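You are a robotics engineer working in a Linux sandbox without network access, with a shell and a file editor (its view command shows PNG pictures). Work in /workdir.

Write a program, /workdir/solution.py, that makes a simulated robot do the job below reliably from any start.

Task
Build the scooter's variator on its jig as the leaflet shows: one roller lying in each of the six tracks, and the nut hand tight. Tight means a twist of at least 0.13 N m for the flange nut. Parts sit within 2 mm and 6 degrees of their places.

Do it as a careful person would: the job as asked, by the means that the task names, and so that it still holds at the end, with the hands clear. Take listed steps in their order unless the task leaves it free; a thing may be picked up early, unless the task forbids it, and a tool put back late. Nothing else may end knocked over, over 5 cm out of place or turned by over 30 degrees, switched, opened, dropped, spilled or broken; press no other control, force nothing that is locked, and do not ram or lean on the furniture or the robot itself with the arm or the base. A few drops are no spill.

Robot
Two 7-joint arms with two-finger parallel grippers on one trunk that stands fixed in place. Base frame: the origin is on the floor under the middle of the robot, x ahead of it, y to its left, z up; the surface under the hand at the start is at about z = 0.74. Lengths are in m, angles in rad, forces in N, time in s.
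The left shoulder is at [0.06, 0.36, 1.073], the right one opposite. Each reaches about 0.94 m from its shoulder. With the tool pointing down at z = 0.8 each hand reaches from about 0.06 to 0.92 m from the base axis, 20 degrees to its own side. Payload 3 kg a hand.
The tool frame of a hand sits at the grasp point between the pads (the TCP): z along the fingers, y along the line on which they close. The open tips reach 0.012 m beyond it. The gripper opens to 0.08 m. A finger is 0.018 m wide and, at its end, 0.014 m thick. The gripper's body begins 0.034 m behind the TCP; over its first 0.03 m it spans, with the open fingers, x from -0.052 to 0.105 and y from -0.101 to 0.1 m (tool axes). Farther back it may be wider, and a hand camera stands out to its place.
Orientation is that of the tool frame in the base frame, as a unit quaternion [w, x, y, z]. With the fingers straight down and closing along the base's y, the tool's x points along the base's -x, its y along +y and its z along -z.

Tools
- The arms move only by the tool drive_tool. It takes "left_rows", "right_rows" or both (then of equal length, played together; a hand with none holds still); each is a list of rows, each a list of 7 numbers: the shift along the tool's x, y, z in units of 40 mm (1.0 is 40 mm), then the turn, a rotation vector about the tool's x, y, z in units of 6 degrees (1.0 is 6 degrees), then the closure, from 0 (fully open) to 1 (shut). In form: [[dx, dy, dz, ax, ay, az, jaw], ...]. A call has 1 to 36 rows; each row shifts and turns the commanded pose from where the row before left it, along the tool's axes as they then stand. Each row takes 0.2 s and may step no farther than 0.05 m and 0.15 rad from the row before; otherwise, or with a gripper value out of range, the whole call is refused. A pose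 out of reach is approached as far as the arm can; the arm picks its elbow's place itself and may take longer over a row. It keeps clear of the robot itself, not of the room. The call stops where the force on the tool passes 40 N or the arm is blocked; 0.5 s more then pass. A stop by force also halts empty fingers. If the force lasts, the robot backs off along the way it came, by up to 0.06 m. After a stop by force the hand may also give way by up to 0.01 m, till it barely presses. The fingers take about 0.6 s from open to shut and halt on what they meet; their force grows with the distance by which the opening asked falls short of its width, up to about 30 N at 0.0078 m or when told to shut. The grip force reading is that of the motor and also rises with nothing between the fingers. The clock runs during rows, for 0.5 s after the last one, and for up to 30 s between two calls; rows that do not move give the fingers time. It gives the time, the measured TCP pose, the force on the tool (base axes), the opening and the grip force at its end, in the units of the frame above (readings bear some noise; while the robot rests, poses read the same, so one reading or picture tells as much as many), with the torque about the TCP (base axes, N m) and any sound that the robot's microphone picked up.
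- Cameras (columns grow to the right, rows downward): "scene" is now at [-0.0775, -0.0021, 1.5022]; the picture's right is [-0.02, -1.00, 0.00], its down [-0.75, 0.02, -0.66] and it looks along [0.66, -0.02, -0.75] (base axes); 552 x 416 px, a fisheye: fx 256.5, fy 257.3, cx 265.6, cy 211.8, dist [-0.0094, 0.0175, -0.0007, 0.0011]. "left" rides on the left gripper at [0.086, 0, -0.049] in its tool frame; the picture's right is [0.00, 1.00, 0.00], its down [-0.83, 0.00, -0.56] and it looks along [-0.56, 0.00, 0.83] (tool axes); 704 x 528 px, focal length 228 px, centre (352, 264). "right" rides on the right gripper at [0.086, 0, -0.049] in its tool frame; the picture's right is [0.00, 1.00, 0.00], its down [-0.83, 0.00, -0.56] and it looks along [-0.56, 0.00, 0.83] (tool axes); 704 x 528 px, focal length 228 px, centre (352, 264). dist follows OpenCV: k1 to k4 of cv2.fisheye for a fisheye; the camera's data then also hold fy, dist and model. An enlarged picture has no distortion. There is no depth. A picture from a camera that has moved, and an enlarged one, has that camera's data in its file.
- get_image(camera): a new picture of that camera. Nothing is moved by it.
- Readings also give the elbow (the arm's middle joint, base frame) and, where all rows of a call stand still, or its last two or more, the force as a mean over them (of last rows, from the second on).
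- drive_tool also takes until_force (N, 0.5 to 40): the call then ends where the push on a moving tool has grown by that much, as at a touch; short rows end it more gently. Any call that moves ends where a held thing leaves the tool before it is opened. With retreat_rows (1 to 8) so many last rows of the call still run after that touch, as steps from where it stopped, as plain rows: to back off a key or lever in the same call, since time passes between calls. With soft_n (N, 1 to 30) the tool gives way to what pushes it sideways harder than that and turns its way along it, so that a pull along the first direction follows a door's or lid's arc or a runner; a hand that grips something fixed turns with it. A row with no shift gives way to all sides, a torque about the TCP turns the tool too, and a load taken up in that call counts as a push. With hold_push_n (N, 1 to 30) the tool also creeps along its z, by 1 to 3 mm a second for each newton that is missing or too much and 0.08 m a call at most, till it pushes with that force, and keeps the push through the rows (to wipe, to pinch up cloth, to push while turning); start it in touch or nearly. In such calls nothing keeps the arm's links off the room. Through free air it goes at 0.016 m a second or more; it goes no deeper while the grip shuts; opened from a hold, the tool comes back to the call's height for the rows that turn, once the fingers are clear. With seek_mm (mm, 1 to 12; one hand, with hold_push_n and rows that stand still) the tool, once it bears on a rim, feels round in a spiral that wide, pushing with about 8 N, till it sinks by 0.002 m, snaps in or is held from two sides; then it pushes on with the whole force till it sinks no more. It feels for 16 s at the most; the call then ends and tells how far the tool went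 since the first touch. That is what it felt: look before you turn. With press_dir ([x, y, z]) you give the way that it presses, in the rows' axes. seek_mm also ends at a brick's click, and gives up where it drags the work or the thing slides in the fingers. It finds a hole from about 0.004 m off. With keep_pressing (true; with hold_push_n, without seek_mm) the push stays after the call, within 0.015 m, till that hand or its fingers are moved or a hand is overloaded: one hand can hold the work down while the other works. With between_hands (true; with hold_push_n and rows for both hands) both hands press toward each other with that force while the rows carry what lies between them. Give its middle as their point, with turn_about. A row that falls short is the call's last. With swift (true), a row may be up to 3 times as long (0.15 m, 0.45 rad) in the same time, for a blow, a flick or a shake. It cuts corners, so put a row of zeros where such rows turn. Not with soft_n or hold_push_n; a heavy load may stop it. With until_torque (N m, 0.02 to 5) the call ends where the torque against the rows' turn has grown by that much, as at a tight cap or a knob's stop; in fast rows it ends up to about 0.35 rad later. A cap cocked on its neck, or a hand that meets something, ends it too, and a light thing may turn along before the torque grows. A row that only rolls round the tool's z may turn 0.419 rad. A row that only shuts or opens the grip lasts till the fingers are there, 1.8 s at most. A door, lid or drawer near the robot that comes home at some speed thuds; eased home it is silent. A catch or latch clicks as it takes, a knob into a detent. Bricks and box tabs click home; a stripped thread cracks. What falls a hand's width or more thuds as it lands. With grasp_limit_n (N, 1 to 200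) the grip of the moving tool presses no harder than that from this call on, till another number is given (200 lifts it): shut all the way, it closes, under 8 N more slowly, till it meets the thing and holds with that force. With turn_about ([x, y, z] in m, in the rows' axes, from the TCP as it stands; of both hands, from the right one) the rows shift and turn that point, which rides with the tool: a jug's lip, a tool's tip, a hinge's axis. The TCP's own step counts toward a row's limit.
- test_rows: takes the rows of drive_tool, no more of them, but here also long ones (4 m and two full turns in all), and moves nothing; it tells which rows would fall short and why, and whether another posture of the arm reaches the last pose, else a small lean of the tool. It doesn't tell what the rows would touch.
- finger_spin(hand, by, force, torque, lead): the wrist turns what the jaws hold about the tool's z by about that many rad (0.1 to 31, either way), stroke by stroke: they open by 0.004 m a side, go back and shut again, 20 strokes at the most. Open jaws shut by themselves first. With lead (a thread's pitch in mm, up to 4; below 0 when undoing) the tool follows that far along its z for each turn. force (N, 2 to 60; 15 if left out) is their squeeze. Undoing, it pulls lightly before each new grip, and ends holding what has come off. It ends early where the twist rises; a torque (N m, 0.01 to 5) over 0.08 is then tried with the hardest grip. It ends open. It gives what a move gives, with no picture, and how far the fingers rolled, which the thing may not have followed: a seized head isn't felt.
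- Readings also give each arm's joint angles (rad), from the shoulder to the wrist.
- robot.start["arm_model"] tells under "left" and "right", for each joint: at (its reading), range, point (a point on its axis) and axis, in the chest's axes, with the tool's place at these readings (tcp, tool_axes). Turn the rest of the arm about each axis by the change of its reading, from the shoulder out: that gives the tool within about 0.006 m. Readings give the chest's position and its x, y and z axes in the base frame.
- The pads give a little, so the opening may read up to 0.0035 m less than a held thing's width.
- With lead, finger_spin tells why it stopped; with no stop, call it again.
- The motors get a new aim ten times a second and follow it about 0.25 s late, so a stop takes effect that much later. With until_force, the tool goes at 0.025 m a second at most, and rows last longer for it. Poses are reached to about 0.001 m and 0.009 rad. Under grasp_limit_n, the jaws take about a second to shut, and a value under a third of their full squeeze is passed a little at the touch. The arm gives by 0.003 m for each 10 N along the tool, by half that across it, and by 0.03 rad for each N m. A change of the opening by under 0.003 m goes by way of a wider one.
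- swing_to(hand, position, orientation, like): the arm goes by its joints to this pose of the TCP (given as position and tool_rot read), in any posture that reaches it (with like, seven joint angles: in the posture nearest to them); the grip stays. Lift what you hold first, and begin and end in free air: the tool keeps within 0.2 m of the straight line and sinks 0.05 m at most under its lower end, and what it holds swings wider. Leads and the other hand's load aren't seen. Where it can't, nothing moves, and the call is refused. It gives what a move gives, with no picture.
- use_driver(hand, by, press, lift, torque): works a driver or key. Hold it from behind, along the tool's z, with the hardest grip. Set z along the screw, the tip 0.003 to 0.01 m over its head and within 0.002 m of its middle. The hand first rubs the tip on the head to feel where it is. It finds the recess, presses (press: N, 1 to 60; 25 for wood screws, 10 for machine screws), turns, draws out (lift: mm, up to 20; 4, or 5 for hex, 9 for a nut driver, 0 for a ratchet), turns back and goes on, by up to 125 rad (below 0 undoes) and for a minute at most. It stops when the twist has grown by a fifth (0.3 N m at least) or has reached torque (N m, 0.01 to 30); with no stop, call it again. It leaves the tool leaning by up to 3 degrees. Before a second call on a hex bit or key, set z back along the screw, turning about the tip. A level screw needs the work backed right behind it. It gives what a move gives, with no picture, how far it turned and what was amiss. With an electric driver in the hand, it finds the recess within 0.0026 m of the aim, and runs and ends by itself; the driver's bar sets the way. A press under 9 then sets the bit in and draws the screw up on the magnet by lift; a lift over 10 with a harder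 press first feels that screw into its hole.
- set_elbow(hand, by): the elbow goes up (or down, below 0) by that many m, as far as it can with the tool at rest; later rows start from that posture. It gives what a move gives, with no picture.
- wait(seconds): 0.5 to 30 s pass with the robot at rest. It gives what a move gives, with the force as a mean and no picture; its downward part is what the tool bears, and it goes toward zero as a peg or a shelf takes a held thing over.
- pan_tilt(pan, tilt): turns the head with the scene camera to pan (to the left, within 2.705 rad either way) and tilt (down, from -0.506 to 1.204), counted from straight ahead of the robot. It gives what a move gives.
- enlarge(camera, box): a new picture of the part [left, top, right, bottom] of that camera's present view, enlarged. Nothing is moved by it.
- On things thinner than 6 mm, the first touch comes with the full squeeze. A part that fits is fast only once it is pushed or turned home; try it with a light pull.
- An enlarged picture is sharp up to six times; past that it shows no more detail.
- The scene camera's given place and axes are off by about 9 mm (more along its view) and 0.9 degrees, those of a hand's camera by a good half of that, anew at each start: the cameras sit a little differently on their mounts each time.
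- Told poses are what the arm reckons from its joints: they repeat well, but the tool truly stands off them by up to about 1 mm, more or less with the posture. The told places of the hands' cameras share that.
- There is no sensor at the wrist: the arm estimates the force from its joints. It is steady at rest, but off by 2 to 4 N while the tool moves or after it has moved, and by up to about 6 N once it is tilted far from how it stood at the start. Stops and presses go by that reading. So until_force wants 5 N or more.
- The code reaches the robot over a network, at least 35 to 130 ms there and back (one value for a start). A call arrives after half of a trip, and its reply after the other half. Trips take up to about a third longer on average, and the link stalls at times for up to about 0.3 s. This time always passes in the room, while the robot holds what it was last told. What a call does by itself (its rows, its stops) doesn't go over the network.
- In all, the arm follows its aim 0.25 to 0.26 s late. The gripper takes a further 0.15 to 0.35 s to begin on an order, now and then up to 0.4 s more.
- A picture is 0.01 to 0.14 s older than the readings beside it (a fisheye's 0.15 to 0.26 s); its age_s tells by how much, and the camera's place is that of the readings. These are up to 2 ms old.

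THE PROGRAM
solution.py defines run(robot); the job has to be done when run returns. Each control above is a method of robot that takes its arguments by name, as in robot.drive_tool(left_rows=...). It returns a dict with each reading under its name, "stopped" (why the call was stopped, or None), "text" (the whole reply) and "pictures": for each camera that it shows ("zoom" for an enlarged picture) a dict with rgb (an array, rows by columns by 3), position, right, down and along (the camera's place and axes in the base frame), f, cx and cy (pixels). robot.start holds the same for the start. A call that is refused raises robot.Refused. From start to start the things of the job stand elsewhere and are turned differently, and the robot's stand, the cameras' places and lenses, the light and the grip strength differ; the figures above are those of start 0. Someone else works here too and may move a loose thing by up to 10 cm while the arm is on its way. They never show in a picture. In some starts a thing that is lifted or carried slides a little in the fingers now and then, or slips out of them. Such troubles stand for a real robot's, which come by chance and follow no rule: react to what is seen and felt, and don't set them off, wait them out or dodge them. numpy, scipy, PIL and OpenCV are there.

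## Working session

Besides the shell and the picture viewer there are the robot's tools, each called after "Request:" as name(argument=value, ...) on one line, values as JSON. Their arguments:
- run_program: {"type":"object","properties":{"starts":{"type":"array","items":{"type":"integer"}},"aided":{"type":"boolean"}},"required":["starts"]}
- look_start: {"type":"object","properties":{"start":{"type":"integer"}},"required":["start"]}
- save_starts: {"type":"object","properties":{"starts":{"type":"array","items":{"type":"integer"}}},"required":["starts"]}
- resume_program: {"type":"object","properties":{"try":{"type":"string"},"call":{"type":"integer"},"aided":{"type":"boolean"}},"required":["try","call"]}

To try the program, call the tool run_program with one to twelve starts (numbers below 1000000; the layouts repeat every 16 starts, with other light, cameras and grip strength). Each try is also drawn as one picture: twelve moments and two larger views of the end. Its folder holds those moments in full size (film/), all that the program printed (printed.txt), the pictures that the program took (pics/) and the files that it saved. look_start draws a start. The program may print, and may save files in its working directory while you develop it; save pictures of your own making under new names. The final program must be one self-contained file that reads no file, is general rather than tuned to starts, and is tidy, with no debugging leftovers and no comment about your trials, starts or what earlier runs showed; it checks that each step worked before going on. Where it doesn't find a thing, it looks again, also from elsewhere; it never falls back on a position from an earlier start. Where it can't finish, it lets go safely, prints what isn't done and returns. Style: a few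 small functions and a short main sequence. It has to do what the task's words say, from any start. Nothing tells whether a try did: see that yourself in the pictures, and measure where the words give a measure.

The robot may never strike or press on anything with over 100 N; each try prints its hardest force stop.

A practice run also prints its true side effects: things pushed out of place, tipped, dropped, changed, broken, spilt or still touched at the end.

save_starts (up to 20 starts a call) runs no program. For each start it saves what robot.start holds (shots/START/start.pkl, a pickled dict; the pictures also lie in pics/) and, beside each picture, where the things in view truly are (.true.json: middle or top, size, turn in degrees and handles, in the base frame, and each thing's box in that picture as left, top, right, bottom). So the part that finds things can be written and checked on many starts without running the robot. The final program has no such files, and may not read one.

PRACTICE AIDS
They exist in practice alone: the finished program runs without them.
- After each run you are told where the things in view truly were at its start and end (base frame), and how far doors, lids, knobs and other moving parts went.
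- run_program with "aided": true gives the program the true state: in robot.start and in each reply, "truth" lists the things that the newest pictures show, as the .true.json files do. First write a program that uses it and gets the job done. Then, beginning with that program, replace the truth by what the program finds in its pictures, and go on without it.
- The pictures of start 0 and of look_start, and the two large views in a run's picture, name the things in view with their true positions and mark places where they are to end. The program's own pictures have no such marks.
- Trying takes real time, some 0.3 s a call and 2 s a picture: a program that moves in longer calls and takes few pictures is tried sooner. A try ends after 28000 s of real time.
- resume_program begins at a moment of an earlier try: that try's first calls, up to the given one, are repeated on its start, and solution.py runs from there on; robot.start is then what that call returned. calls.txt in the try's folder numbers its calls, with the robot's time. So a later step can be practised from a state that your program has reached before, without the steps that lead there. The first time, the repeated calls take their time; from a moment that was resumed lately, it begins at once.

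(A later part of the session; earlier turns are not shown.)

Request:
run_program(starts=[0,7,15,2])

```text
start 0: the program ran to its end; ended at 833 s after 564 calls; force stops 0; side effects: none; picture: runs/017_start0/film.png
truly, at the start (base frame, m): dark shim middle [0.554, 0.353, 0.763], turned -86.0 degrees; steel sleeve middle [0.658, 0.434, 0.754], turned 30.0 degrees; sliding sheave middle [0.656, 0.33, 0.771], turned -86.0 degrees; ramp plate middle [0.661, 0.195, 0.77], turned -86.0 degrees; bright washer middle [0.563, 0.224, 0.763], turned -86.0 degrees; roller weight middle [0.511, -0.388, 0.748], turned 154.0 degrees; roller weight middle [0.524, -0.195, 0.748], turned -29.0 degrees; roller weight middle [0.606, -0.306, 0.76], turned 102.0 degrees; roller weight middle [0.739, -0.196, 0.76], turned 149.0 degrees; roller weight middle [0.52, -0.35, 0.748], turned 170.0 degrees; roller weight middle [0.706, -0.304, 0.76], turned 156.0 degrees; guide bush middle [0.564, -0.299, 0.759], turned 157.0 degrees; guide bush middle [0.671, -0.122, 0.747], turned -77.0 degrees; guide bush middle [0.551, -0.096, 0.747], turned 28.0 degrees; flange nut middle [0.614, 0.061, 0.747], turned -14.0 degrees; roller board middle [0.64, -0.285, 0.749], turned -90.0 degrees
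truly, at the end (base frame, m): dark shim middle [0.715, -0.01, 0.788], turned 153.0 degrees; steel sleeve middle [0.715, -0.01, 0.803], turned 24.0 degrees; sliding sheave middle [0.715, -0.01, 0.809], turned -140.0 degrees; ramp plate middle [0.712, -0.007, 0.825], turned -138.0 degrees; bright washer middle [0.563, 0.224, 0.763], turned -86.0 degrees; roller weight middle [0.699, -0.025, 0.807], turned -139.0 degrees; roller weight middle [0.71, 0.018, 0.811], turned 52.0 degrees; roller weight middle [0.695, -0.003, 0.807], turned -21.0 degrees; roller weight middle [0.719, -0.032, 0.807], turned 102.0 degrees; roller weight middle [0.738, 0.009, 0.811], turned -140.0 degrees; roller weight middle [0.741, -0.02, 0.811], turned 151.0 degrees; guide bush middle [0.69, 0.011, 0.838], turned 145.0 degrees; guide bush middle [0.704, -0.041, 0.825], turned -115.0 degrees; guide bush middle [0.694, 0.015, 0.824], turned 64.0 degrees; flange nut middle [0.614, 0.061, 0.747], turned -14.0 degrees; roller board middle [0.64, -0.285, 0.749], turned -90.0 degrees
sim 833 real 1300 cpu 113 [50 Trying again: the right camera does not see the jig well.] [537 Trying again: the guide bush does not go down.] [580 Trying again: the guide bush does not go down.] [687 Trying again: no guide bush is to be seen.] [758 Trying again: no guide bush is to be seen.] [828 Trying again: no guide bush is to be seen.] [830 Not done: a step failed again and again.]

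start 7: the program ran to its end; ended at 127 s after 138 calls; force stops 0; side effects: none; picture: runs/017_start7/film.png
truly, at the start (base frame, m): dark shim middle [0.53, 0.415, 0.763], turned -90.0 degrees; steel sleeve middle [0.508, 0.024, 0.754], turned 41.0 degrees; sliding sheave middle [0.63, 0.385, 0.772], turned -90.0 degrees; ramp plate middle [0.626, 0.25, 0.771], turned -90.0 degrees; bright washer middle [0.53, 0.285, 0.763], turned -90.0 degrees; roller weight middle [0.457, 0.07, 0.748], turned -174.0 degrees; roller weight middle [0.475, -0.25, 0.748], turned -59.0 degrees; roller weight middle [0.467, -0.331, 0.748], turned 45.0 degrees; roller weight middle [0.573, -0.326, 0.76], turned -2.0 degrees; roller weight middle [0.67, -0.22, 0.76], turned 1.0 degrees; roller weight middle [0.548, -0.397, 0.748], turned -51.0 degrees; guide bush middle [0.456, -0.179, 0.747], turned 26.0 degrees; guide bush middle [0.62, -0.099, 0.759], turned -14.0 degrees; guide bush middle [0.539, -0.372, 0.759], turned -80.0 degrees; flange nut middle [0.457, 0.305, 0.747], turned -20.0 degrees; roller board middle [0.59, -0.235, 0.749], turned -90.0 degrees
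truly, at the end (base frame, m): dark shim middle [0.53, 0.415, 0.763], turned -90.0 degrees; steel sleeve middle [0.508, 0.024, 0.754], turned 41.0 degrees; sliding sheave middle [0.63, 0.385, 0.772], turned -90.0 degrees; ramp plate middle [0.626, 0.25, 0.771], turned -90.0 degrees; bright washer middle [0.53, 0.285, 0.763], turned -90.0 degrees; roller weight middle [0.457, 0.07, 0.748], turned -174.0 degrees; roller weight middle [0.475, -0.25, 0.748], turned -59.0 degrees; roller weight middle [0.467, -0.331, 0.748], turned 45.0 degrees; roller weight middle [0.573, -0.326, 0.76], turned -2.0 degrees; roller weight middle [0.67, -0.22, 0.76], turned 1.0 degrees; roller weight middle [0.548, -0.397, 0.748], turned -51.0 degrees; guide bush middle [0.456, -0.179, 0.747], turned 26.0 degrees; guide bush middle [0.62, -0.099, 0.759], turned -14.0 degrees; guide bush middle [0.539, -0.372, 0.759], turned -80.0 degrees; flange nut middle [0.457, 0.305, 0.747], turned -20.0 degrees; sheave board middle [0.59, 0.315, 0.753], turned -90.0 degrees
sim 127 real 222 cpu 27 [26 Trying again: the jig is not to be seen.] [50 Trying again: the jig is not to be seen.] [74 Trying again: the jig is not to be seen.] [99 Trying again: the jig is not to be seen.] [123 Trying again: the jig is not to be seen.] [123 Not done: a step failed again and again.]

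start 15: the program ran to its end; ended at 710 s after 393 calls; force stops 0; side effects: none; picture: runs/017_start15/film.png
truly, at the start (base frame, m): dark shim middle [0.63, 0.365, 0.763], turned -90.0 degrees; steel sleeve middle [0.557, 0.416, 0.754], turned 13.0 degrees; sliding sheave middle [0.73, 0.335, 0.772], turned -90.0 degrees; ramp plate middle [0.726, 0.2, 0.771], turned -90.0 degrees; bright washer middle [0.63, 0.235, 0.763], turned -90.0 degrees; roller weight middle [0.554, -0.278, 0.748], turned 117.0 degrees; roller weight middle [0.709, -0.15, 0.76], turned -168.0 degrees; roller weight middle [0.817, -0.174, 0.748], turned 162.0 degrees; roller weight middle [0.655, 0.051, 0.748], turned 167.0 degrees; roller weight middle [0.737, -0.395, 0.76], turned 67.0 degrees; roller weight middle [0.661, -0.323, 0.76], turned 167.0 degrees; guide bush middle [0.595, -0.333, 0.759], turned 144.0 degrees; guide bush middle [0.551, -0.328, 0.747], turned -20.0 degrees; guide bush middle [0.644, -0.223, 0.759], turned 7.0 degrees; flange nut middle [0.618, 0.105, 0.747], turned -76.0 degrees; sheave board middle [0.69, 0.265, 0.753], turned -90.0 degrees
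truly, at the end (base frame, m): dark shim middle [0.765, -0.01, 0.788], turned 93.0 degrees; steel sleeve middle [0.765, -0.009, 0.803], turned 170.0 degrees; sliding sheave middle [0.765, -0.009, 0.808], turned 33.0 degrees; ramp plate middle [0.767, -0.013, 0.823], turned 32.0 degrees; bright washer middle [0.765, -0.01, 0.831], turned 134.0 degrees; roller weight middle [0.746, 0.001, 0.807], turned 154.0 degrees; roller weight middle [0.766, -0.031, 0.807], turned 91.0 degrees; roller weight middle [0.764, 0.012, 0.807], turned -88.0 degrees; guide bush middle [0.78, 0.02, 0.826], turned -125.0 degrees; guide bush middle [0.783, -0.037, 0.821], turned 102.0 degrees; guide bush middle [0.732, -0.01, 0.821], turned 49.0 degrees; flange nut middle [0.765, -0.01, 0.839], turned 173.0 degrees; roller board middle [0.69, -0.285, 0.749], turned -90.0 degrees; sheave board middle [0.69, 0.265, 0.753], turned -90.0 degrees
sim 710 real 1193 cpu 48 stage-roller turn

start 2: the program ran to its end; ended at 827 s after 447 calls; force stops 0; side effects: none; picture: runs/017_start2/film.png
truly, at the start (base frame, m): dark shim middle [0.61, 0.309, 0.763], turned -90.0 degrees; steel sleeve middle [0.597, 0.409, 0.754], turned 156.0 degrees; sliding sheave middle [0.719, 0.38, 0.762], turned 174.0 degrees; ramp plate middle [0.706, 0.143, 0.77], turned -90.0 degrees; bright washer middle [0.61, 0.179, 0.763], turned -90.0 degrees; roller weight middle [0.569, -0.274, 0.748], turned -99.0 degrees; roller weight middle [0.611, -0.372, 0.76], turned -1.0 degrees; roller weight middle [0.828, -0.228, 0.748], turned -70.0 degrees; roller weight middle [0.586, -0.516, 0.748], turned -88.0 degrees; roller weight middle [0.714, -0.219, 0.76], turned -133.0 degrees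; roller weight middle [0.562, -0.228, 0.748], turned -131.0 degrees; guide bush middle [0.696, -0.289, 0.759], turned -88.0 degrees; guide bush middle [0.544, -0.395, 0.747], turned -165.0 degrees; guide bush middle [0.74, -0.185, 0.747], turned -3.0 degrees; flange nut middle [0.819, 0.115, 0.747], turned -79.0 degrees; roller board middle [0.69, -0.335, 0.749], turned -90.0 degrees
truly, at the end (base frame, m): dark shim middle [0.765, -0.06, 0.788], turned 96.0 degrees; steel sleeve middle [0.765, -0.059, 0.803], turned 6.0 degrees; sliding sheave middle [0.765, -0.059, 0.808], turned 33.0 degrees; ramp plate middle [0.767, -0.056, 0.823], turned 153.0 degrees; bright washer middle [0.764, -0.06, 0.831], turned -152.0 degrees; roller weight middle [0.783, -0.047, 0.807], turned -149.0 degrees; roller weight middle [0.746, -0.049, 0.807], turned -30.0 degrees; roller weight middle [0.784, -0.068, 0.807], turned -27.0 degrees; roller weight middle [0.764, -0.037, 0.807], turned 92.0 degrees; roller weight middle [0.767, -0.08, 0.807], turned -87.0 degrees; guide bush middle [0.783, -0.086, 0.821], turned 133.0 degrees; guide bush middle [0.78, -0.029, 0.821], turned -89.0 degrees; guide bush middle [0.732, -0.061, 0.821], turned -60.0 degrees; flange nut middle [0.765, -0.06, 0.839], turned -89.0 degrees; roller board middle [0.69, -0.335, 0.749], turned -90.0 degrees
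sim 827 real 1365 cpu 61 [162 Trying again: the left hand was stopped: stopped in row 34 (left hand): the held thing left the tool; the comm] [506 Trying again: the right hand was stopped: stopped in row 10 (right hand): the held thing left the tool; the co] turn
```

View /workdir/runs/017_start15/film.png

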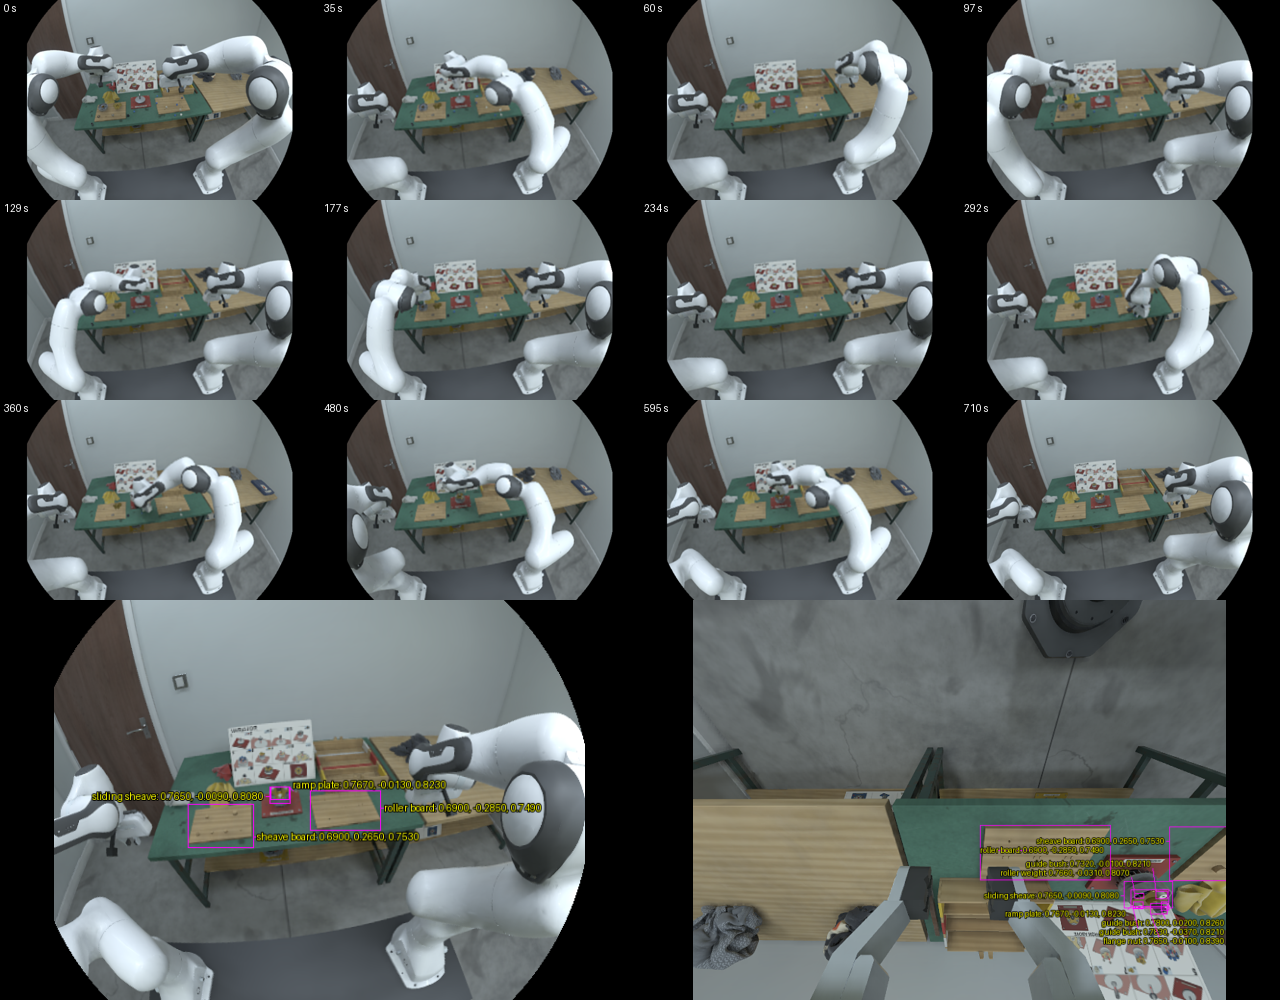

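```bash
cd /workdir; wc runs/017_start15/log.txt; grep -v -E " look | fit |^ *[0-9.]+ c[0-9]+ +[rl] " runs/017_start15/log.txt | cut -c1-210 | head -150
```

```text
  664 12493 71419 runs/017_start15/log.txt
  47.1 c30   mount [ 0.72  0.56 10.38] [ 0.47 -0.55 -0.25] jig [764.87  -9.61 740.8 ] ax[0. 0. 1.] yaw 0.2 [0.14 0.08 0.06 0.06 0.11 0.09]
  50.0 c34   scan -225 cpu 1.43 [('bush', 0.78, 644, -223, 760), ('roller', 0.61, 554, -278, 748), ('roller', 0.59, 661, -322, 760), ('roller', 0.57, 816, -173, 748), ('roller', 0.54, 709, -150, 760)]
  53.7 c37   scan -75 cpu 0.35 [('roller', 0.61, 817, -173, 748), ('roller', 0.56, 709, -149, 760)]
  57.1 c40   scan -375 cpu 1.02 [('bush', 0.75, 595, -333, 760), ('roller', 0.71, 736, -395, 760), ('bush', 0.67, 551, -328, 748), ('roller', 0.64, 661, -323, 760)]
  60.3 c43   scan -525 cpu 0.13 []
  91.6 c57   mount [1.42 2.28 5.79] [ 0.58 -0.03 -0.82] jig [764.6   -9.51 740.54] ax[0. 0. 1.] yaw 0.0 [0.13 0.16 0.13 0.09 0.14 0.13]
  94.4 c61   scan 225 cpu 3.06 [('washer', 0.79, 630, 236, 763), ('plate', 0.62, 730, 201, 770)]
  99.7 c64   scan 75 cpu 0.57 [('roller', 0.61, 654, 52, 748), ('nut', 0.54, 617, 105, 747)]
 103.4 c67   scan 375 cpu 2.73 [('sheave', 0.75, 729, 336, 766), ('shim', 0.66, 629, 366, 763), ('sleeve', 0.58, 556, 417, 754)]
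 108.2 c70   scan 525 cpu 3.00 []
 108.2 c70   CHOOSE cpu 0.13 ('left', np.float64(1.6), array([629.59, 365.57, 762.95]), False)
 114.5 c72   inspect dark shim 0.60 [630.18 365.   761.86] ax[ 0. -0.  1.] yaw 0.5 moved [ 0.59 -0.57 -0.09]
 114.5 c72   PICK dark shim left cost 1.60 w 27 lean 10 tip 10 -> lean 10 tip 10 goal [764.87  -9.61 812.  ] ax[0. 0. 1.] yaw 167.2 held [0.26 0.   6.02]
 129.3 c78     held [-1.08 -0.07  5.7 ] change [-1.34 -0.07 -0.33] [ 0.83 -0.5   0.1 ]
 135.9 c84   confirm dark shim 0.49 [ 0.03  0.31 -0.85] [0.08 0.27 0.05]
 135.9 c84   CHOOSE cpu 0.14 ('left', np.float64(1.7), array([556.43, 416.59, 753.9 ]), False)
 143.7 c86   inspect steel sleeve 0.55 [557.09 416.18 739.47] ax[-0. -0.  1.] yaw 0.6 moved [ 0.63 -0.43 -0.43]
 143.7 c86   PICK steel sleeve left cost 1.67 w 20 lean 10 tip 10 -> lean 10 tip 10 goal [764.87  -9.61 796.  ] ax[0. 0. 1.] yaw 167.2 held [ 1.13  0.   12.42]
 159.9 c93     held [ 0.84 -0.05 13.42] change [-0.29 -0.05  1.  ] [ 0.21 -0.2   0.05]
 167.2 c99   confirm steel sleeve 0.58 [-0.05  0.15 -0.21] [0.11 0.37 0.95]
 167.2 c99   CHOOSE cpu 0.03 ('left', np.float64(4.8), array([729.13, 335.79, 765.54]), False)
 175.4 c101  inspect sliding sheave 0.72 [729.85 335.28 752.66] ax[-0. -0.  1.] yaw 60.0 moved [ 0.72 -0.52  0.12]
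 175.4 c101  PICK sliding sheave left cost 4.77 w 27 lean 10 tip 10 -> lean 10 tip 10 goal [764.87  -9.61 792.  ] ax[0. 0. 1.] yaw 107.2 held [-6.36  0.   18.04]
 190.8 c108    held [-6.66  0.01 18.45] change [-0.31  0.01  0.41] [-0.34  0.2   0.2 ]
 198.6 c114  confirm sliding sheave 0.72 [ 0.17  0.24 -0.06] [0.03 0.05 0.08]
 198.6 c114  CHOOSE cpu 0.87 ('right', np.float64(0.6), array([ 709.21, -149.28,  759.96]), False)
 213.1 c118  inspect roller 0.66 [ 710.55 -156.45  760.32] ax[-0.2   0.98 -0.02] yaw -78.7 moved [ 0.07 -0.8   0.24]
 213.1 c118  PICK roller right cost 0.65 w 13 lean 1 tip -0 -> lean 0 tip 0 goal [743.13 -23.02 831.65] ax[-0.3   0.95  0.  ] yaw -162.7 held [ 0.  0. 12.]
 222.1 c124    held [-0.53 -0.01 12.21] change [-0.53 -0.01  0.21] [-0.22 -0.01  0.19]
 227.8 c131  confirm roller 0.43 [-0.17  0.1   0.29] [-0.08 -0.02  1.69]
 227.8 c131  CHOOSE cpu 0.58 ('left', np.float64(1.1), array([654.39,  51.52, 748.  ]), False)
 238.4 c134  inspect roller 0.58 [653.25  45.36 748.15] ax[0.2  0.98 0.04] yaw 78.4 moved [0.16 0.2  0.38]
 238.4 c134  PICK roller left cost 1.16 w 13 lean 2 tip -0 -> lean 0 tip 0 goal [742.2    2.81 831.85] ax[ 0.68  0.74 -0.  ] yaw 137.4 held [ 0.  0. 12.]
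 247.9 c140    held [-0.01 -0.2  12.63] change [-0.01 -0.2   0.63] [ 1.68 -0.02 -0.17]
 253.9 c147  confirm roller 0.49 [-0.3   0.27  0.56] [ 0.06 -0.05  0.84]
 253.9 c147  CHOOSE cpu 0.43 ('right', np.float64(1.2), array([ 660.85, -322.77,  759.98]), False)
 263.0 c150  inspect roller 0.64 [ 660.19 -328.63  759.77] ax[0.19 0.98 0.03] yaw 78.8 moved [0.59 0.51 0.  ]
 263.0 c150  PICK roller right cost 1.22 w 13 lean 2 tip -0 -> lean 0 tip -0 goal [765.99 -35.26 831.63] ax[-0.98  0.22  0.  ] yaw -102.7 held [ 0.  0. 12.]
 274.0 c156    held [-0.61 -0.15 11.94] change [-0.61 -0.15 -0.06] [ 1.13 -0.01 -0.01]
 280.1 c163  confirm roller 0.52 [ 0.14 -0.24  0.92] [0.02 0.11 1.57]
 280.1 c163  CHOOSE cpu 0.28 ('right', np.float64(2.1), array([ 553.91, -278.08,  747.94]), False)
 286.8 c165  inspect roller 0.64 [ 547.87 -280.49  748.46] ax[ 0.9   0.43 -0.05] yaw -154.3 moved [-0.2   0.41  0.19]
 286.8 c165  PICK roller right cost 2.13 w 13 lean 15 tip 15 -> lean 15 tip 15 goal [786.79   4.33 831.9 ] ax[ 0.3  -0.95 -0.  ] yaw 17.4 held [ 0.  0. 12.]
 305.0 c172    held [-0.27  0.05 12.45] change [-0.27  0.05  0.45] [-0.92  0.01 -0.32]
 313.9 c181  confirm roller 0.59 [0.21 0.24 1.72] [-0.6  -0.21  2.36]
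 313.9 c181  CHOOSE cpu 0.11 ('right', np.float64(4.6), array([ 816.57, -172.71,  747.95]), False)
 317.0 c183  inspect roller 0.64 [ 815.16 -180.03  748.19] ax[ 0.3   0.95 -0.01] yaw -107.4 moved [ 0.52 -1.12  0.2 ]
 317.0 c183  PICK roller right cost 4.55 w 13 lean 30 tip 30 -> lean 15 tip 15 goal [787.77 -21.6  831.77] ax[-0.68 -0.74  0.  ] yaw -42.5 held [ 0.  0. 12.]
 328.5 c189    held [-0.51 -0.   12.61] change [-0.51 -0.    0.61] [-0.15 -0.   -0.08]
 334.2 c196  confirm roller 0.50 [ 0.03 -0.52  0.99] [ 0.25 -0.24 -1.32]
 334.2 c196  CHOOSE cpu 1.74 ('right', np.float64(12.4), array([ 736.44, -395.4 ,  759.82]), True)
 342.2 c198  inspect roller 0.67 [ 742.84 -397.88  759.96] ax[-0.92  0.39  0.  ] yaw 157.2 moved [0.41 0.04 0.14]
 342.2 c198  PICK roller right cost 6.45 w 17.00 lean 0 tip -0 -> lean 0 tip -0 goal [624.87  -3.64 748.5 ] ax[ 0. -1. -0.] yaw 90.0 held [-0. -0.  9.]
 354.4 c204    held [-0.59 -0.05  9.06] change [-0.59 -0.05  0.06] [-0.71  0.64  0.54]
 360.3 c208  CHOOSE cpu 0.19 ('left', np.float64(2.9), array([624.87, -10.14, 748.  ]), False)
 370.9 c212  inspect NOT FOUND
 370.9 c212  CHOOSE cpu 0.10 ('left', np.float64(2.9), array([567.95, -66.06, 747.7 ]), False)
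 374.7 c214  inspect roller 0.58 [566.92 -72.29 748.18] ax[ 0.17  0.98 -0.  ] yaw -99.9 moved [0.09 0.17 0.45]
 374.7 c214  PICK roller left cost 2.91 w 13 lean 0 tip -0 -> lean 0 tip -0 goal [763.88  16.35 831.85] ax[ 0.98 -0.22 -0.  ] yaw 77.4 held [ 0.  0. 12.]
 385.9 c220    held [ 0.27  0.   12.16] change [0.27 0.   0.16] [-0.8   0.    0.08]
 393.2 c228  confirm roller 0.43 [0.13 0.12 0.47] [0.04 0.15 0.78]
 393.2 c228  CHOOSE cpu 0.06 ('left', np.float64(3.3), array([729.95, 200.82, 769.94]), False)
 398.7 c230  inspect ramp plate 0.64 [730.05 200.3  764.15] ax[ 0. -0.  1.] yaw 60.0 moved [ 0.11 -0.54  0.56]
 398.7 c230  PICK ramp plate left cost 3.17 w 25.60 lean 10 tip 10 -> lean 10 tip 10 goal [764.87  -9.61 818.  ] ax[0. 0. 1.] yaw 107.2 held [-0.55 -0.   10.6 ]
 413.8 c237    held [-0.03 -0.06 11.09] change [ 0.52 -0.06  0.49] [ 0.22 -0.18  0.09]
 420.1 c243  confirm ramp plate 0.63 [-0.08  0.27 -0.27] [-0.04  0.13 -0.05]
 420.1 c243  CHOOSE cpu 2.02 ('right', np.float64(1.4), array([ 643.67, -222.72,  759.57]), False)
 435.2 c247  inspect guide bush 0.76 [ 643.63 -222.29  752.41] ax[0. 0. 1.] yaw -0.2 moved [-0.03  0.45  0.34]
 435.2 c247  PICK guide bush right cost 1.35 w 15.50 lean 0 tip 0 -> lean 0 tip 0 goal [742.47 -33.6  813.9 ] ax[ 0. -0.  1.] yaw 32.2 held [ 0.  0. 12.]
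 445.4 c253    held [-0.26 -0.   10.7 ] change [-0.26 -0.   -1.3 ] [-0.11 -0.31 -0.03]
 451.1 c259  confirm guide bush 0.71 [ 0.04 -0.56  1.32] [-0.03 -0.06 -0.18]
 451.1 c259  CHOOSE cpu 0.99 ('right', np.float64(3.3), array([ 594.65, -333.04,  759.64]), False)
 456.2 c261  inspect guide bush 0.72 [ 594.62 -332.92  752.47] ax[0. 0. 1.] yaw 0.8 moved [-0.03  0.12  0.33]
 456.2 c261  PICK guide bush right cost 3.31 w 15.50 lean 10 tip 10 -> lean 10 tip 10 goal [755.39  22.05 814.24] ax[ 0. -0.  1.] yaw 152.4 held [ 1.22  0.   11.93]
 469.7 c267    held [ 1.09  0.15 11.71] change [-0.13  0.15 -0.22] [-1.89  0.11 -0.4 ]
 474.0 c271    held [ 1.24  0.15 11.62] change [ 0.15 -0.01 -0.09] [0.03 0.1  0.13]
 480.0 c277  confirm guide bush 0.49 [0.41 0.01 5.05] [0.36 0.42 0.1 ]
 480.0 c277  CHOOSE cpu 0.45 ('right', np.float64(3.5), array([ 550.65, -328.21,  747.69]), False)
 487.4 c279  inspect guide bush 0.74 [ 550.77 -327.81  740.66] ax[0. 0. 1.] yaw 0.6 moved [0.12 0.4  0.48]
 487.4 c279  PICK guide bush right cost 3.45 w 15.50 lean 20 tip 20 -> lean 20 tip 20 goal [797.48 -16.61 814.15] ax[ 0. -0.  1.] yaw -177.6 held [-3.54  0.   11.73]
 502.5 c285    held [-3.66 -0.09 11.38] change [-0.12 -0.09 -0.35] [0.09 0.23 0.14]
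 508.8 c291  confirm guide bush 0.48 [ 0.25 -0.03  6.21] [ 1.01 -0.19 -0.09]
 526.0 c298  TURNED -45.99 now 62.22
 526.0 c298  CHOOSE cpu 0.19 ('left', np.float64(3.3), array([629.93, 235.74, 763.23]), False)
 534.8 c301  inspect bright washer 0.65 [630.02 235.16 762.08] ax[-0.  0.  1.] yaw 2.2 moved [ 0.09 -0.57  0.1 ]
 534.8 c301  PICK bright washer left cost 3.25 w 22 lean 10 tip 10 -> lean 10 tip 10 goal [764.87  -9.61 835.  ] ax[0. 0. 1.] yaw -177.8 held [2.04 0.   7.25]
 548.9 c307    held [ 2.24 -0.11  7.06] change [ 0.2  -0.11 -0.19] [-1.64  0.24 -0.14]
 554.2 c313  confirm bright washer 0.54 [ 0.35 -0.27 -0.63] [ 0.04 -0.06 -0.17]
 554.2 c313  CHOOSE cpu 0.17 ('left', np.float64(2.4), array([617.69, 104.75, 747.04]), False)
 558.4 c315  inspect flange nut 0.67 [617.63 105.24 739.53] ax[0. 0. 1.] yaw 13.5 moved [-0.05  0.49 -0.51]
 558.4 c315  PICK flange nut left cost 2.46 w 19 lean 10 tip 10 -> lean 10 tip 10 goal [764.87  -9.61 838.  ] ax[0. 0. 1.] yaw 167.2 held [ 1.13  0.   12.42]
 569.7 c321    held [ 1.22 -0.07 12.17] change [ 0.09 -0.07 -0.25] [0.29 0.33 0.23]
 574.9 c327  confirm flange nut 0.72 [-0.06  0.03  0.01] [0.05 0.11 0.2 ]
 574.9 c327  strokes right 500 310 -0.00
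 589.1 c331  nut 0.75 [ 0.03  0.11 99.3 ] 167.63
 610.8 c341  nut 0.76 [ 0.2   0.03 97.38] -50.44
 633.9 c351  nut 0.70 [ 0.07 -0.01 95.75] -50.08
 656.8 c361  nut 0.66 [ 0.1   0.05 93.81] -50.68
 694.5 c385  nut 0.78 [ 0.07 -0.08 91.84] -50.36
```

```bash
cd /workdir; awk '$1>=445 && $1<=527' runs/017_start15/log.txt | cut -c1-200
```

```text
 445.4 c252      r travel<carry<lower 14 [742.2 -33.4 850.1] err [-0.31  0.24 -0.8 ] 0.3 gap 13.9 F [ 1.5  1.2 -0.6] Mz -0.02 st 0.15  
 445.4 c253    look 93 right regard [742.22 -33.39 838.1 ] 16.08
 445.4 c253    fit regard 93 guide bush 0.63 [742.47 -33.22 831.91] ax[-0.   -0.01  1.  ] yaw 32.1
 445.4 c253    held [-0.26 -0.   10.7 ] change [-0.26 -0.   -1.3 ] [-0.11 -0.31 -0.03]
 446.5 c254      r move<lower<fit_bush 2 [742.5 -33.4 849.4] err [ 0.18  0.32 -0.19] 0.3 gap 13.9 F [ 1.6 -0.5  0.8] Mz -0.17 st 0.20  
 448.1 c255      r feel<lower<fit_bush 5 [742.6 -34.  832.4] err [ 0.28 -0.28  0.31] 0.4 gap 13.9 F [ 1.6 -0.8  1.1] Mz -0.09 st 0.19  
 449.5 c256      r set_gap<let_go<lower 1 [742.6 -34.  832.3] err [ 0.28 -0.28  0.21] 0.4 gap 20.9 F [0.9 1.3 0.5] Mz -0.05 st 0.19  
 451.1 c257      r move<let_go<lower 5 [742.1 -34.2 877.2] err [-0.22 -0.48  0.11] 0.4 gap 20.9 F [-1.5  0.  -1.3] Mz -0.04 st 0.17  
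 451.1 c258    look 94 right view_work [764.87  -9.61 810.  ] 58
 451.1 c258    fit refit 94 sliding sheave 0.44 [765.25  -9.4  789.39] ax[ 0. -0.  1.] yaw 107.4
 451.1 c259    look 95 right confirm [742.49 -33.61 821.4 ] 22.08
 451.1 c259    fit confirm 95 guide bush 0.71 [742.61 -34.11 815.1 ] ax[ 0. -0.  1.] yaw 32.0
 451.1 c259    fit confirm 95 guide bush 0.71 [742.56 -34.14 815.17] ax[ 0. -0.  1.] yaw 32.0
 451.1 c259    fit confirm 95 guide bush 0.71 [742.52 -34.16 815.22] ax[ 0. -0.  1.] yaw 32.1
 451.1 c259    fit confirm 95 guide bush 0.11 [742.68 -34.01 819.89] ax[0.01 0.   1.  ] yaw 32.4
 451.1 c259  confirm guide bush 0.71 [ 0.04 -0.56  1.32] [-0.03 -0.06 -0.18]
 451.1 c259  CHOOSE cpu 0.99 ('right', np.float64(3.3), array([ 594.65, -333.04,  759.64]), False)
 456.2 c260      r travel<inspect<fetch 13 [ 596.1 -332.6  834.8] err [-0.28 -0.67 -0.53] 0.2 gap 23.0 F [1.4 0.2 1.4] Mz 0.06 st 0.05  
 456.2 c261    look 96 right inspect [ 594.65 -333.04  759.64] 32.75
 456.2 c261  inspect guide bush 0.72 [ 594.62 -332.92  752.47] ax[0. 0. 1.] yaw 0.8 moved [-0.03  0.12  0.33]
 456.2 c261  PICK guide bush right cost 3.31 w 15.50 lean 10 tip 10 -> lean 10 tip 10 goal [755.39  22.05 814.24] ax[ 0. -0.  1.] yaw 152.4 held [ 1.22  0.   11.93]
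 458.5 c262      r travel<pick<pick 5 [ 597.3 -331.7  806.3] err [-0.48  0.3  -0.2 ] 0.3 gap 23.0 F [ 0.4  1.  -0.8] Mz -0.06 st 0.00  
 460.5 c263      r feel<pick<pick 7 [ 598.1 -331.9  771.7] err [0.32 0.11 0.2 ] 0.3 gap 23.0 F [1.5 0.5 2.3] Mz -0.18 st 0.00  
 461.7 c264      r set_gap<pick<pick 1 [ 598.2 -331.9  771.5] err [ 0.42  0.11 -0.  ] 0.3 gap 14.6 F [1.2 0.4 2.1] Mz -0.18 st 0.00  
 463.1 c265      r move<pick<pick 4 [ 597.8 -331.9  791.3] err [ 0.02  0.11 -0.2 ] 0.3 gap 14.6 F [ 0.2 -0.1 -1.1] Mz -0.13 st 0.00  
 469.7 c266      r travel<carry<lower 30 [750.9  23.6 850.5] err [-1.6   0.06 -0.29] 0.3 gap 14.6 F [ 0.7 -0.2 -0.1] Mz -0.05 st 0.44  
 469.7 c267    look 97 right regard [753.8   22.14 838.96] 16.08
 469.7 c267    fit regard 97 guide bush 0.61 [753.47  21.89 831.65] ax[0.01 0.03 1.  ] yaw 152.8
 469.7 c267    held [ 1.09  0.15 11.71] change [-0.13  0.15 -0.22] [-1.89  0.11 -0.4 ]
 470.9 c268      r move<lower<fit_bush 2 [751.9  23.7 850.7] err [-0.66  0.45  0.11] 0.3 gap 14.6 F [ 0.3 -0.6 -1.5] Mz -0.04 st 0.38  
 472.8 c269      r feel<lower<fit_bush 5 [752.7  23.3 837.3] err [0.14 0.05 4.21] 0.3 gap 14.6 F [-0.2 -0.8  0.3] Mz 0.06 st 0.40 STOP stopped in row 5 (right hand): the force on the tool changed by a
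 474.0 c270      r move<lower<fit_bush 3 [752.2  23.4 850. ] err [-0.36  0.15 -0.59] 0.4 gap 14.6 F [ 0.8  0.6 -0.8] Mz -0.10 st 0.35  
 474.0 c271    look 98 right regard [755.05  22.26 838.65] 16.08
 474.0 c271    fit regard 98 guide bush 0.59 [755.16  22.26 831.26] ax[-0.   -0.01  1.  ] yaw 152.7
 474.0 c271    held [ 1.24  0.15 11.62] change [ 0.15 -0.01 -0.09] [0.03 0.1  0.13]
 475.2 c272      r move<lower<fit_bush 2 [752.2  23.3 850. ] err [-0.26 -0.01 -0.49] 0.4 gap 14.6 F [1.7 1.  0.3] Mz -0.07 st 0.35  
 476.8 c273      r feel<lower<fit_bush 5 [753.   23.5 835.5] err [0.54 0.19 2.51] 0.5 gap 14.6 F [ 0.5 -1.   6. ] Mz 0.10 st 0.37  
 478.4 c274      r set_gap<let_go<lower 1 [752.9  23.5 835.7] err [0.44 0.19 2.71] 0.6 gap 21.7 F [ 0.7  0.1 -0.2] Mz 0.08 st 0.37  
 480.0 c275      r move<let_go<lower 5 [752.1  23.4 877.9] err [-0.36  0.09 -0.09] 0.2 gap 21.7 F [ 0.6  2.1 -0.4] Mz -0.18 st 0.36  
 480.0 c276    look 99 right view_work [764.87  -9.61 810.  ] 58
 480.0 c276    fit refit 99 sliding sheave 0.40 [764.71  -9.09 789.25] ax[-0.  0.  1.] yaw 107.3
 480.0 c277    look 100 right confirm [755.39  22.04 821.74] 22.08
 480.0 c277    fit confirm 100 guide bush 0.45 [755.45  22.29 818.62] ax[ 0.   -0.01  1.  ] yaw 152.8
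 480.0 c277    fit confirm 100 guide bush 0.47 [755.54  22.22 818.84] ax[ 0.01 -0.01  1.  ] yaw 152.5
 480.0 c277    fit confirm 100 guide bush 0.48 [755.64  22.17 819.07] ax[ 0.01 -0.01  1.  ] yaw 152.6
 480.0 c277    fit confirm 100 guide bush 0.49 [755.74  22.11 819.29] ax[ 0.01 -0.01  1.  ] yaw 152.5
 480.0 c277  confirm guide bush 0.49 [0.41 0.01 5.05] [0.36 0.42 0.1 ]
 480.0 c277  CHOOSE cpu 0.45 ('right', np.float64(3.5), array([ 550.65, -328.21,  747.69]), False)
 487.4 c278      r travel<inspect<fetch 27 [ 552.4 -327.   823.6] err [0.01 0.12 0.22] 0.1 gap 21.7 F [-0.4  1.4  0.1] Mz -0.03 st 0.24  
 487.4 c279    look 101 right inspect [ 550.65 -328.21  747.69] 32.75
 487.4 c279  inspect guide bush 0.74 [ 550.77 -327.81  740.66] ax[0. 0. 1.] yaw 0.6 moved [0.12 0.4  0.48]
 487.4 c279  PICK guide bush right cost 3.45 w 15.50 lean 20 tip 20 -> lean 20 tip 20 goal [797.48 -16.61 814.15] ax[ 0. -0.  1.] yaw -177.6 held [-3.54  0.   11.73]
 490.1 c280      r travel<pick<pick 7 [ 551.2 -327.7  795.2] err [-0.23 -0.1  -0.19] 0.1 gap 21.7 F [1.5 0.9 1.7] Mz -0.04 st 0.00  
 492.1 c281      r feel<pick<pick 7 [ 551.7 -328.   760. ] err [ 0.27 -0.39 -0.39] 0.1 gap 21.7 F [-0.7  0.5  2.1] Mz -0.11 st 0.00  
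 493.3 c282      r set_gap<pick<pick 1 [ 551.7 -328.   759.9] err [ 0.27 -0.39 -0.49] 0.1 gap 14.6 F [1.5 1.4 3.1] Mz -0.09 st 0.00  
 494.7 c283      r move<pick<pick 4 [ 550.9 -327.6  780.3] err [-0.53  0.01 -0.09] 0.1 gap 14.6 F [-0.5 -0.7 -0.8] Mz -0.09 st 0.00  
 502.5 c284      r travel<carry<lower 36 [796.2 -16.2 851.4] err [-0.62  0.47  0.02] 0.3 gap 14.6 F [-2.4 -0.1  0. ] Mz 0.00 st 0.12  
 502.5 c285    look 102 right regard [796.87 -16.11 839.17] 16.08
 502.5 c285    fit regard 102 guide bush 0.64 [796.6  -15.96 831.96] ax[ 0.   -0.01  1.  ] yaw -177.7
 502.5 c285    held [-3.66 -0.09 11.38] change [-0.12 -0.09 -0.35] [0.09 0.23 0.14]
 503.7 c286      r move<lower<fit_bush 2 [796.4 -16.2 850.7] err [-0.7   0.52 -0.39] 0.4 gap 14.6 F [0.3 1.  0.5] Mz -0.03 st 0.14  
 505.3 c287      r feel<lower<fit_bush 5 [797.3 -15.9 837.5] err [0.2  0.82 3.91] 0.4 gap 14.6 F [-3.2 -1.6  6.1] Mz 0.04 st 0.17  
 507.2 c288      r set_gap<let_go<lower 1 [797.2 -15.8 837.8] err [0.1  0.92 4.21] 0.4 gap 21.7 F [-0.5  0.6 -0.2] Mz -0.02 st 0.19  
 508.8 c289      r move<let_go<lower 5 [797.1 -16.7 878.9] err [0.   0.02 0.31] 0.4 gap 21.7 F [-0.6 -0.2 -1.6] Mz -0.03 st 0.11  
 508.8 c290    look 103 right view_work [764.87  -9.61 810.  ] 58
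 508.8 c290    fit refit 103 sliding sheave 0.44 [764.58  -9.39 789.23] ax[ 0. -0.  1.] yaw 108.2
 508.8 c291    look 104 right confirm [797.49 -16.62 821.65] 22.08
 508.8 c291    fit confirm 104 guide bush 0.20 [797.71 -16.41 812.39] ax[0.01 0.   1.  ] yaw -178.1
 508.8 c291    fit confirm 104 guide bush 0.47 [797.36 -16.58 819.64] ax[-0.01 -0.02  1.  ] yaw -177.7
 508.8 c291    fit confirm 104 guide bush 0.48 [797.53 -16.55 819.93] ax[-0.   -0.02  1.  ] yaw -177.6
 508.8 c291    fit confirm 104 guide bush 0.48 [797.76 -16.51 820.36] ax[-0.   -0.02  1.  ] yaw -177.7
 508.8 c291  confirm guide bush 0.48 [ 0.25 -0.03  6.21] [ 1.01 -0.19 -0.09]
 517.6 c292      r travel<turn_sheave<square_sheave 30 [742.6 -34.1 858.3] err [-0.04 -0.07 -0.24] 0.2 gap 22.6 F [-1.5 -0.4 -1.2] Mz -0.04 st 0.15  
 519.6 c293      r feel<turn_sheave<square_sheave 7 [742.5 -33.9 833.4] err [-0.14  0.13 -0.14] 0.2 gap 22.6 F [0.4 0.2 0.1] Mz 0.04 st 0.16  
 520.9 c294      r set_gap<turn_sheave<square_sheave 1 [742.6 -34.  833.6] err [-0.04  0.03  0.06] 0.5 gap 14.3 F [-1.4 -0.6  0.4] Mz -0.08 st 0.16  
 523.5 c295      r turn_sheave<square_sheave<build_in 10 [732.  -10.7 833.7] err [0.35 0.   0.11] 0.5 gap 14.3 F [ 1.5 -0.8 -1.2] Mz -0.05 st 0.18  
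 524.4 c296      r set_gap<let_go<turn_sheave 1 [732.  -10.6 833.7] err [0.24 0.1  0.08] 0.3 gap 21.3 F [ 1.  -0.4 -0.7] Mz 0.00 st 0.18  
 526.0 c297      r move<let_go<turn_sheave 5 [731.8 -10.6 878.4] err [ 0.04  0.1  -0.22] 0.3 gap 21.3 F [-0.7  0.5 -1.1] Mz -0.12 st 0.16  
 526.0 c298    look 105 right view_work [764.87  -9.61 810.  ] 58
 526.0 c298    fit refit 105 sliding sheave 0.37 [765.17  -8.93 789.27] ax[-0. -0.  1.] yaw 63.3
 526.0 c298  TURNED -45.99 now 62.22
 526.0 c298  CHOOSE cpu 0.19 ('left', np.float64(3.3), array([629.93, 235.74, 763.23]), False)
```

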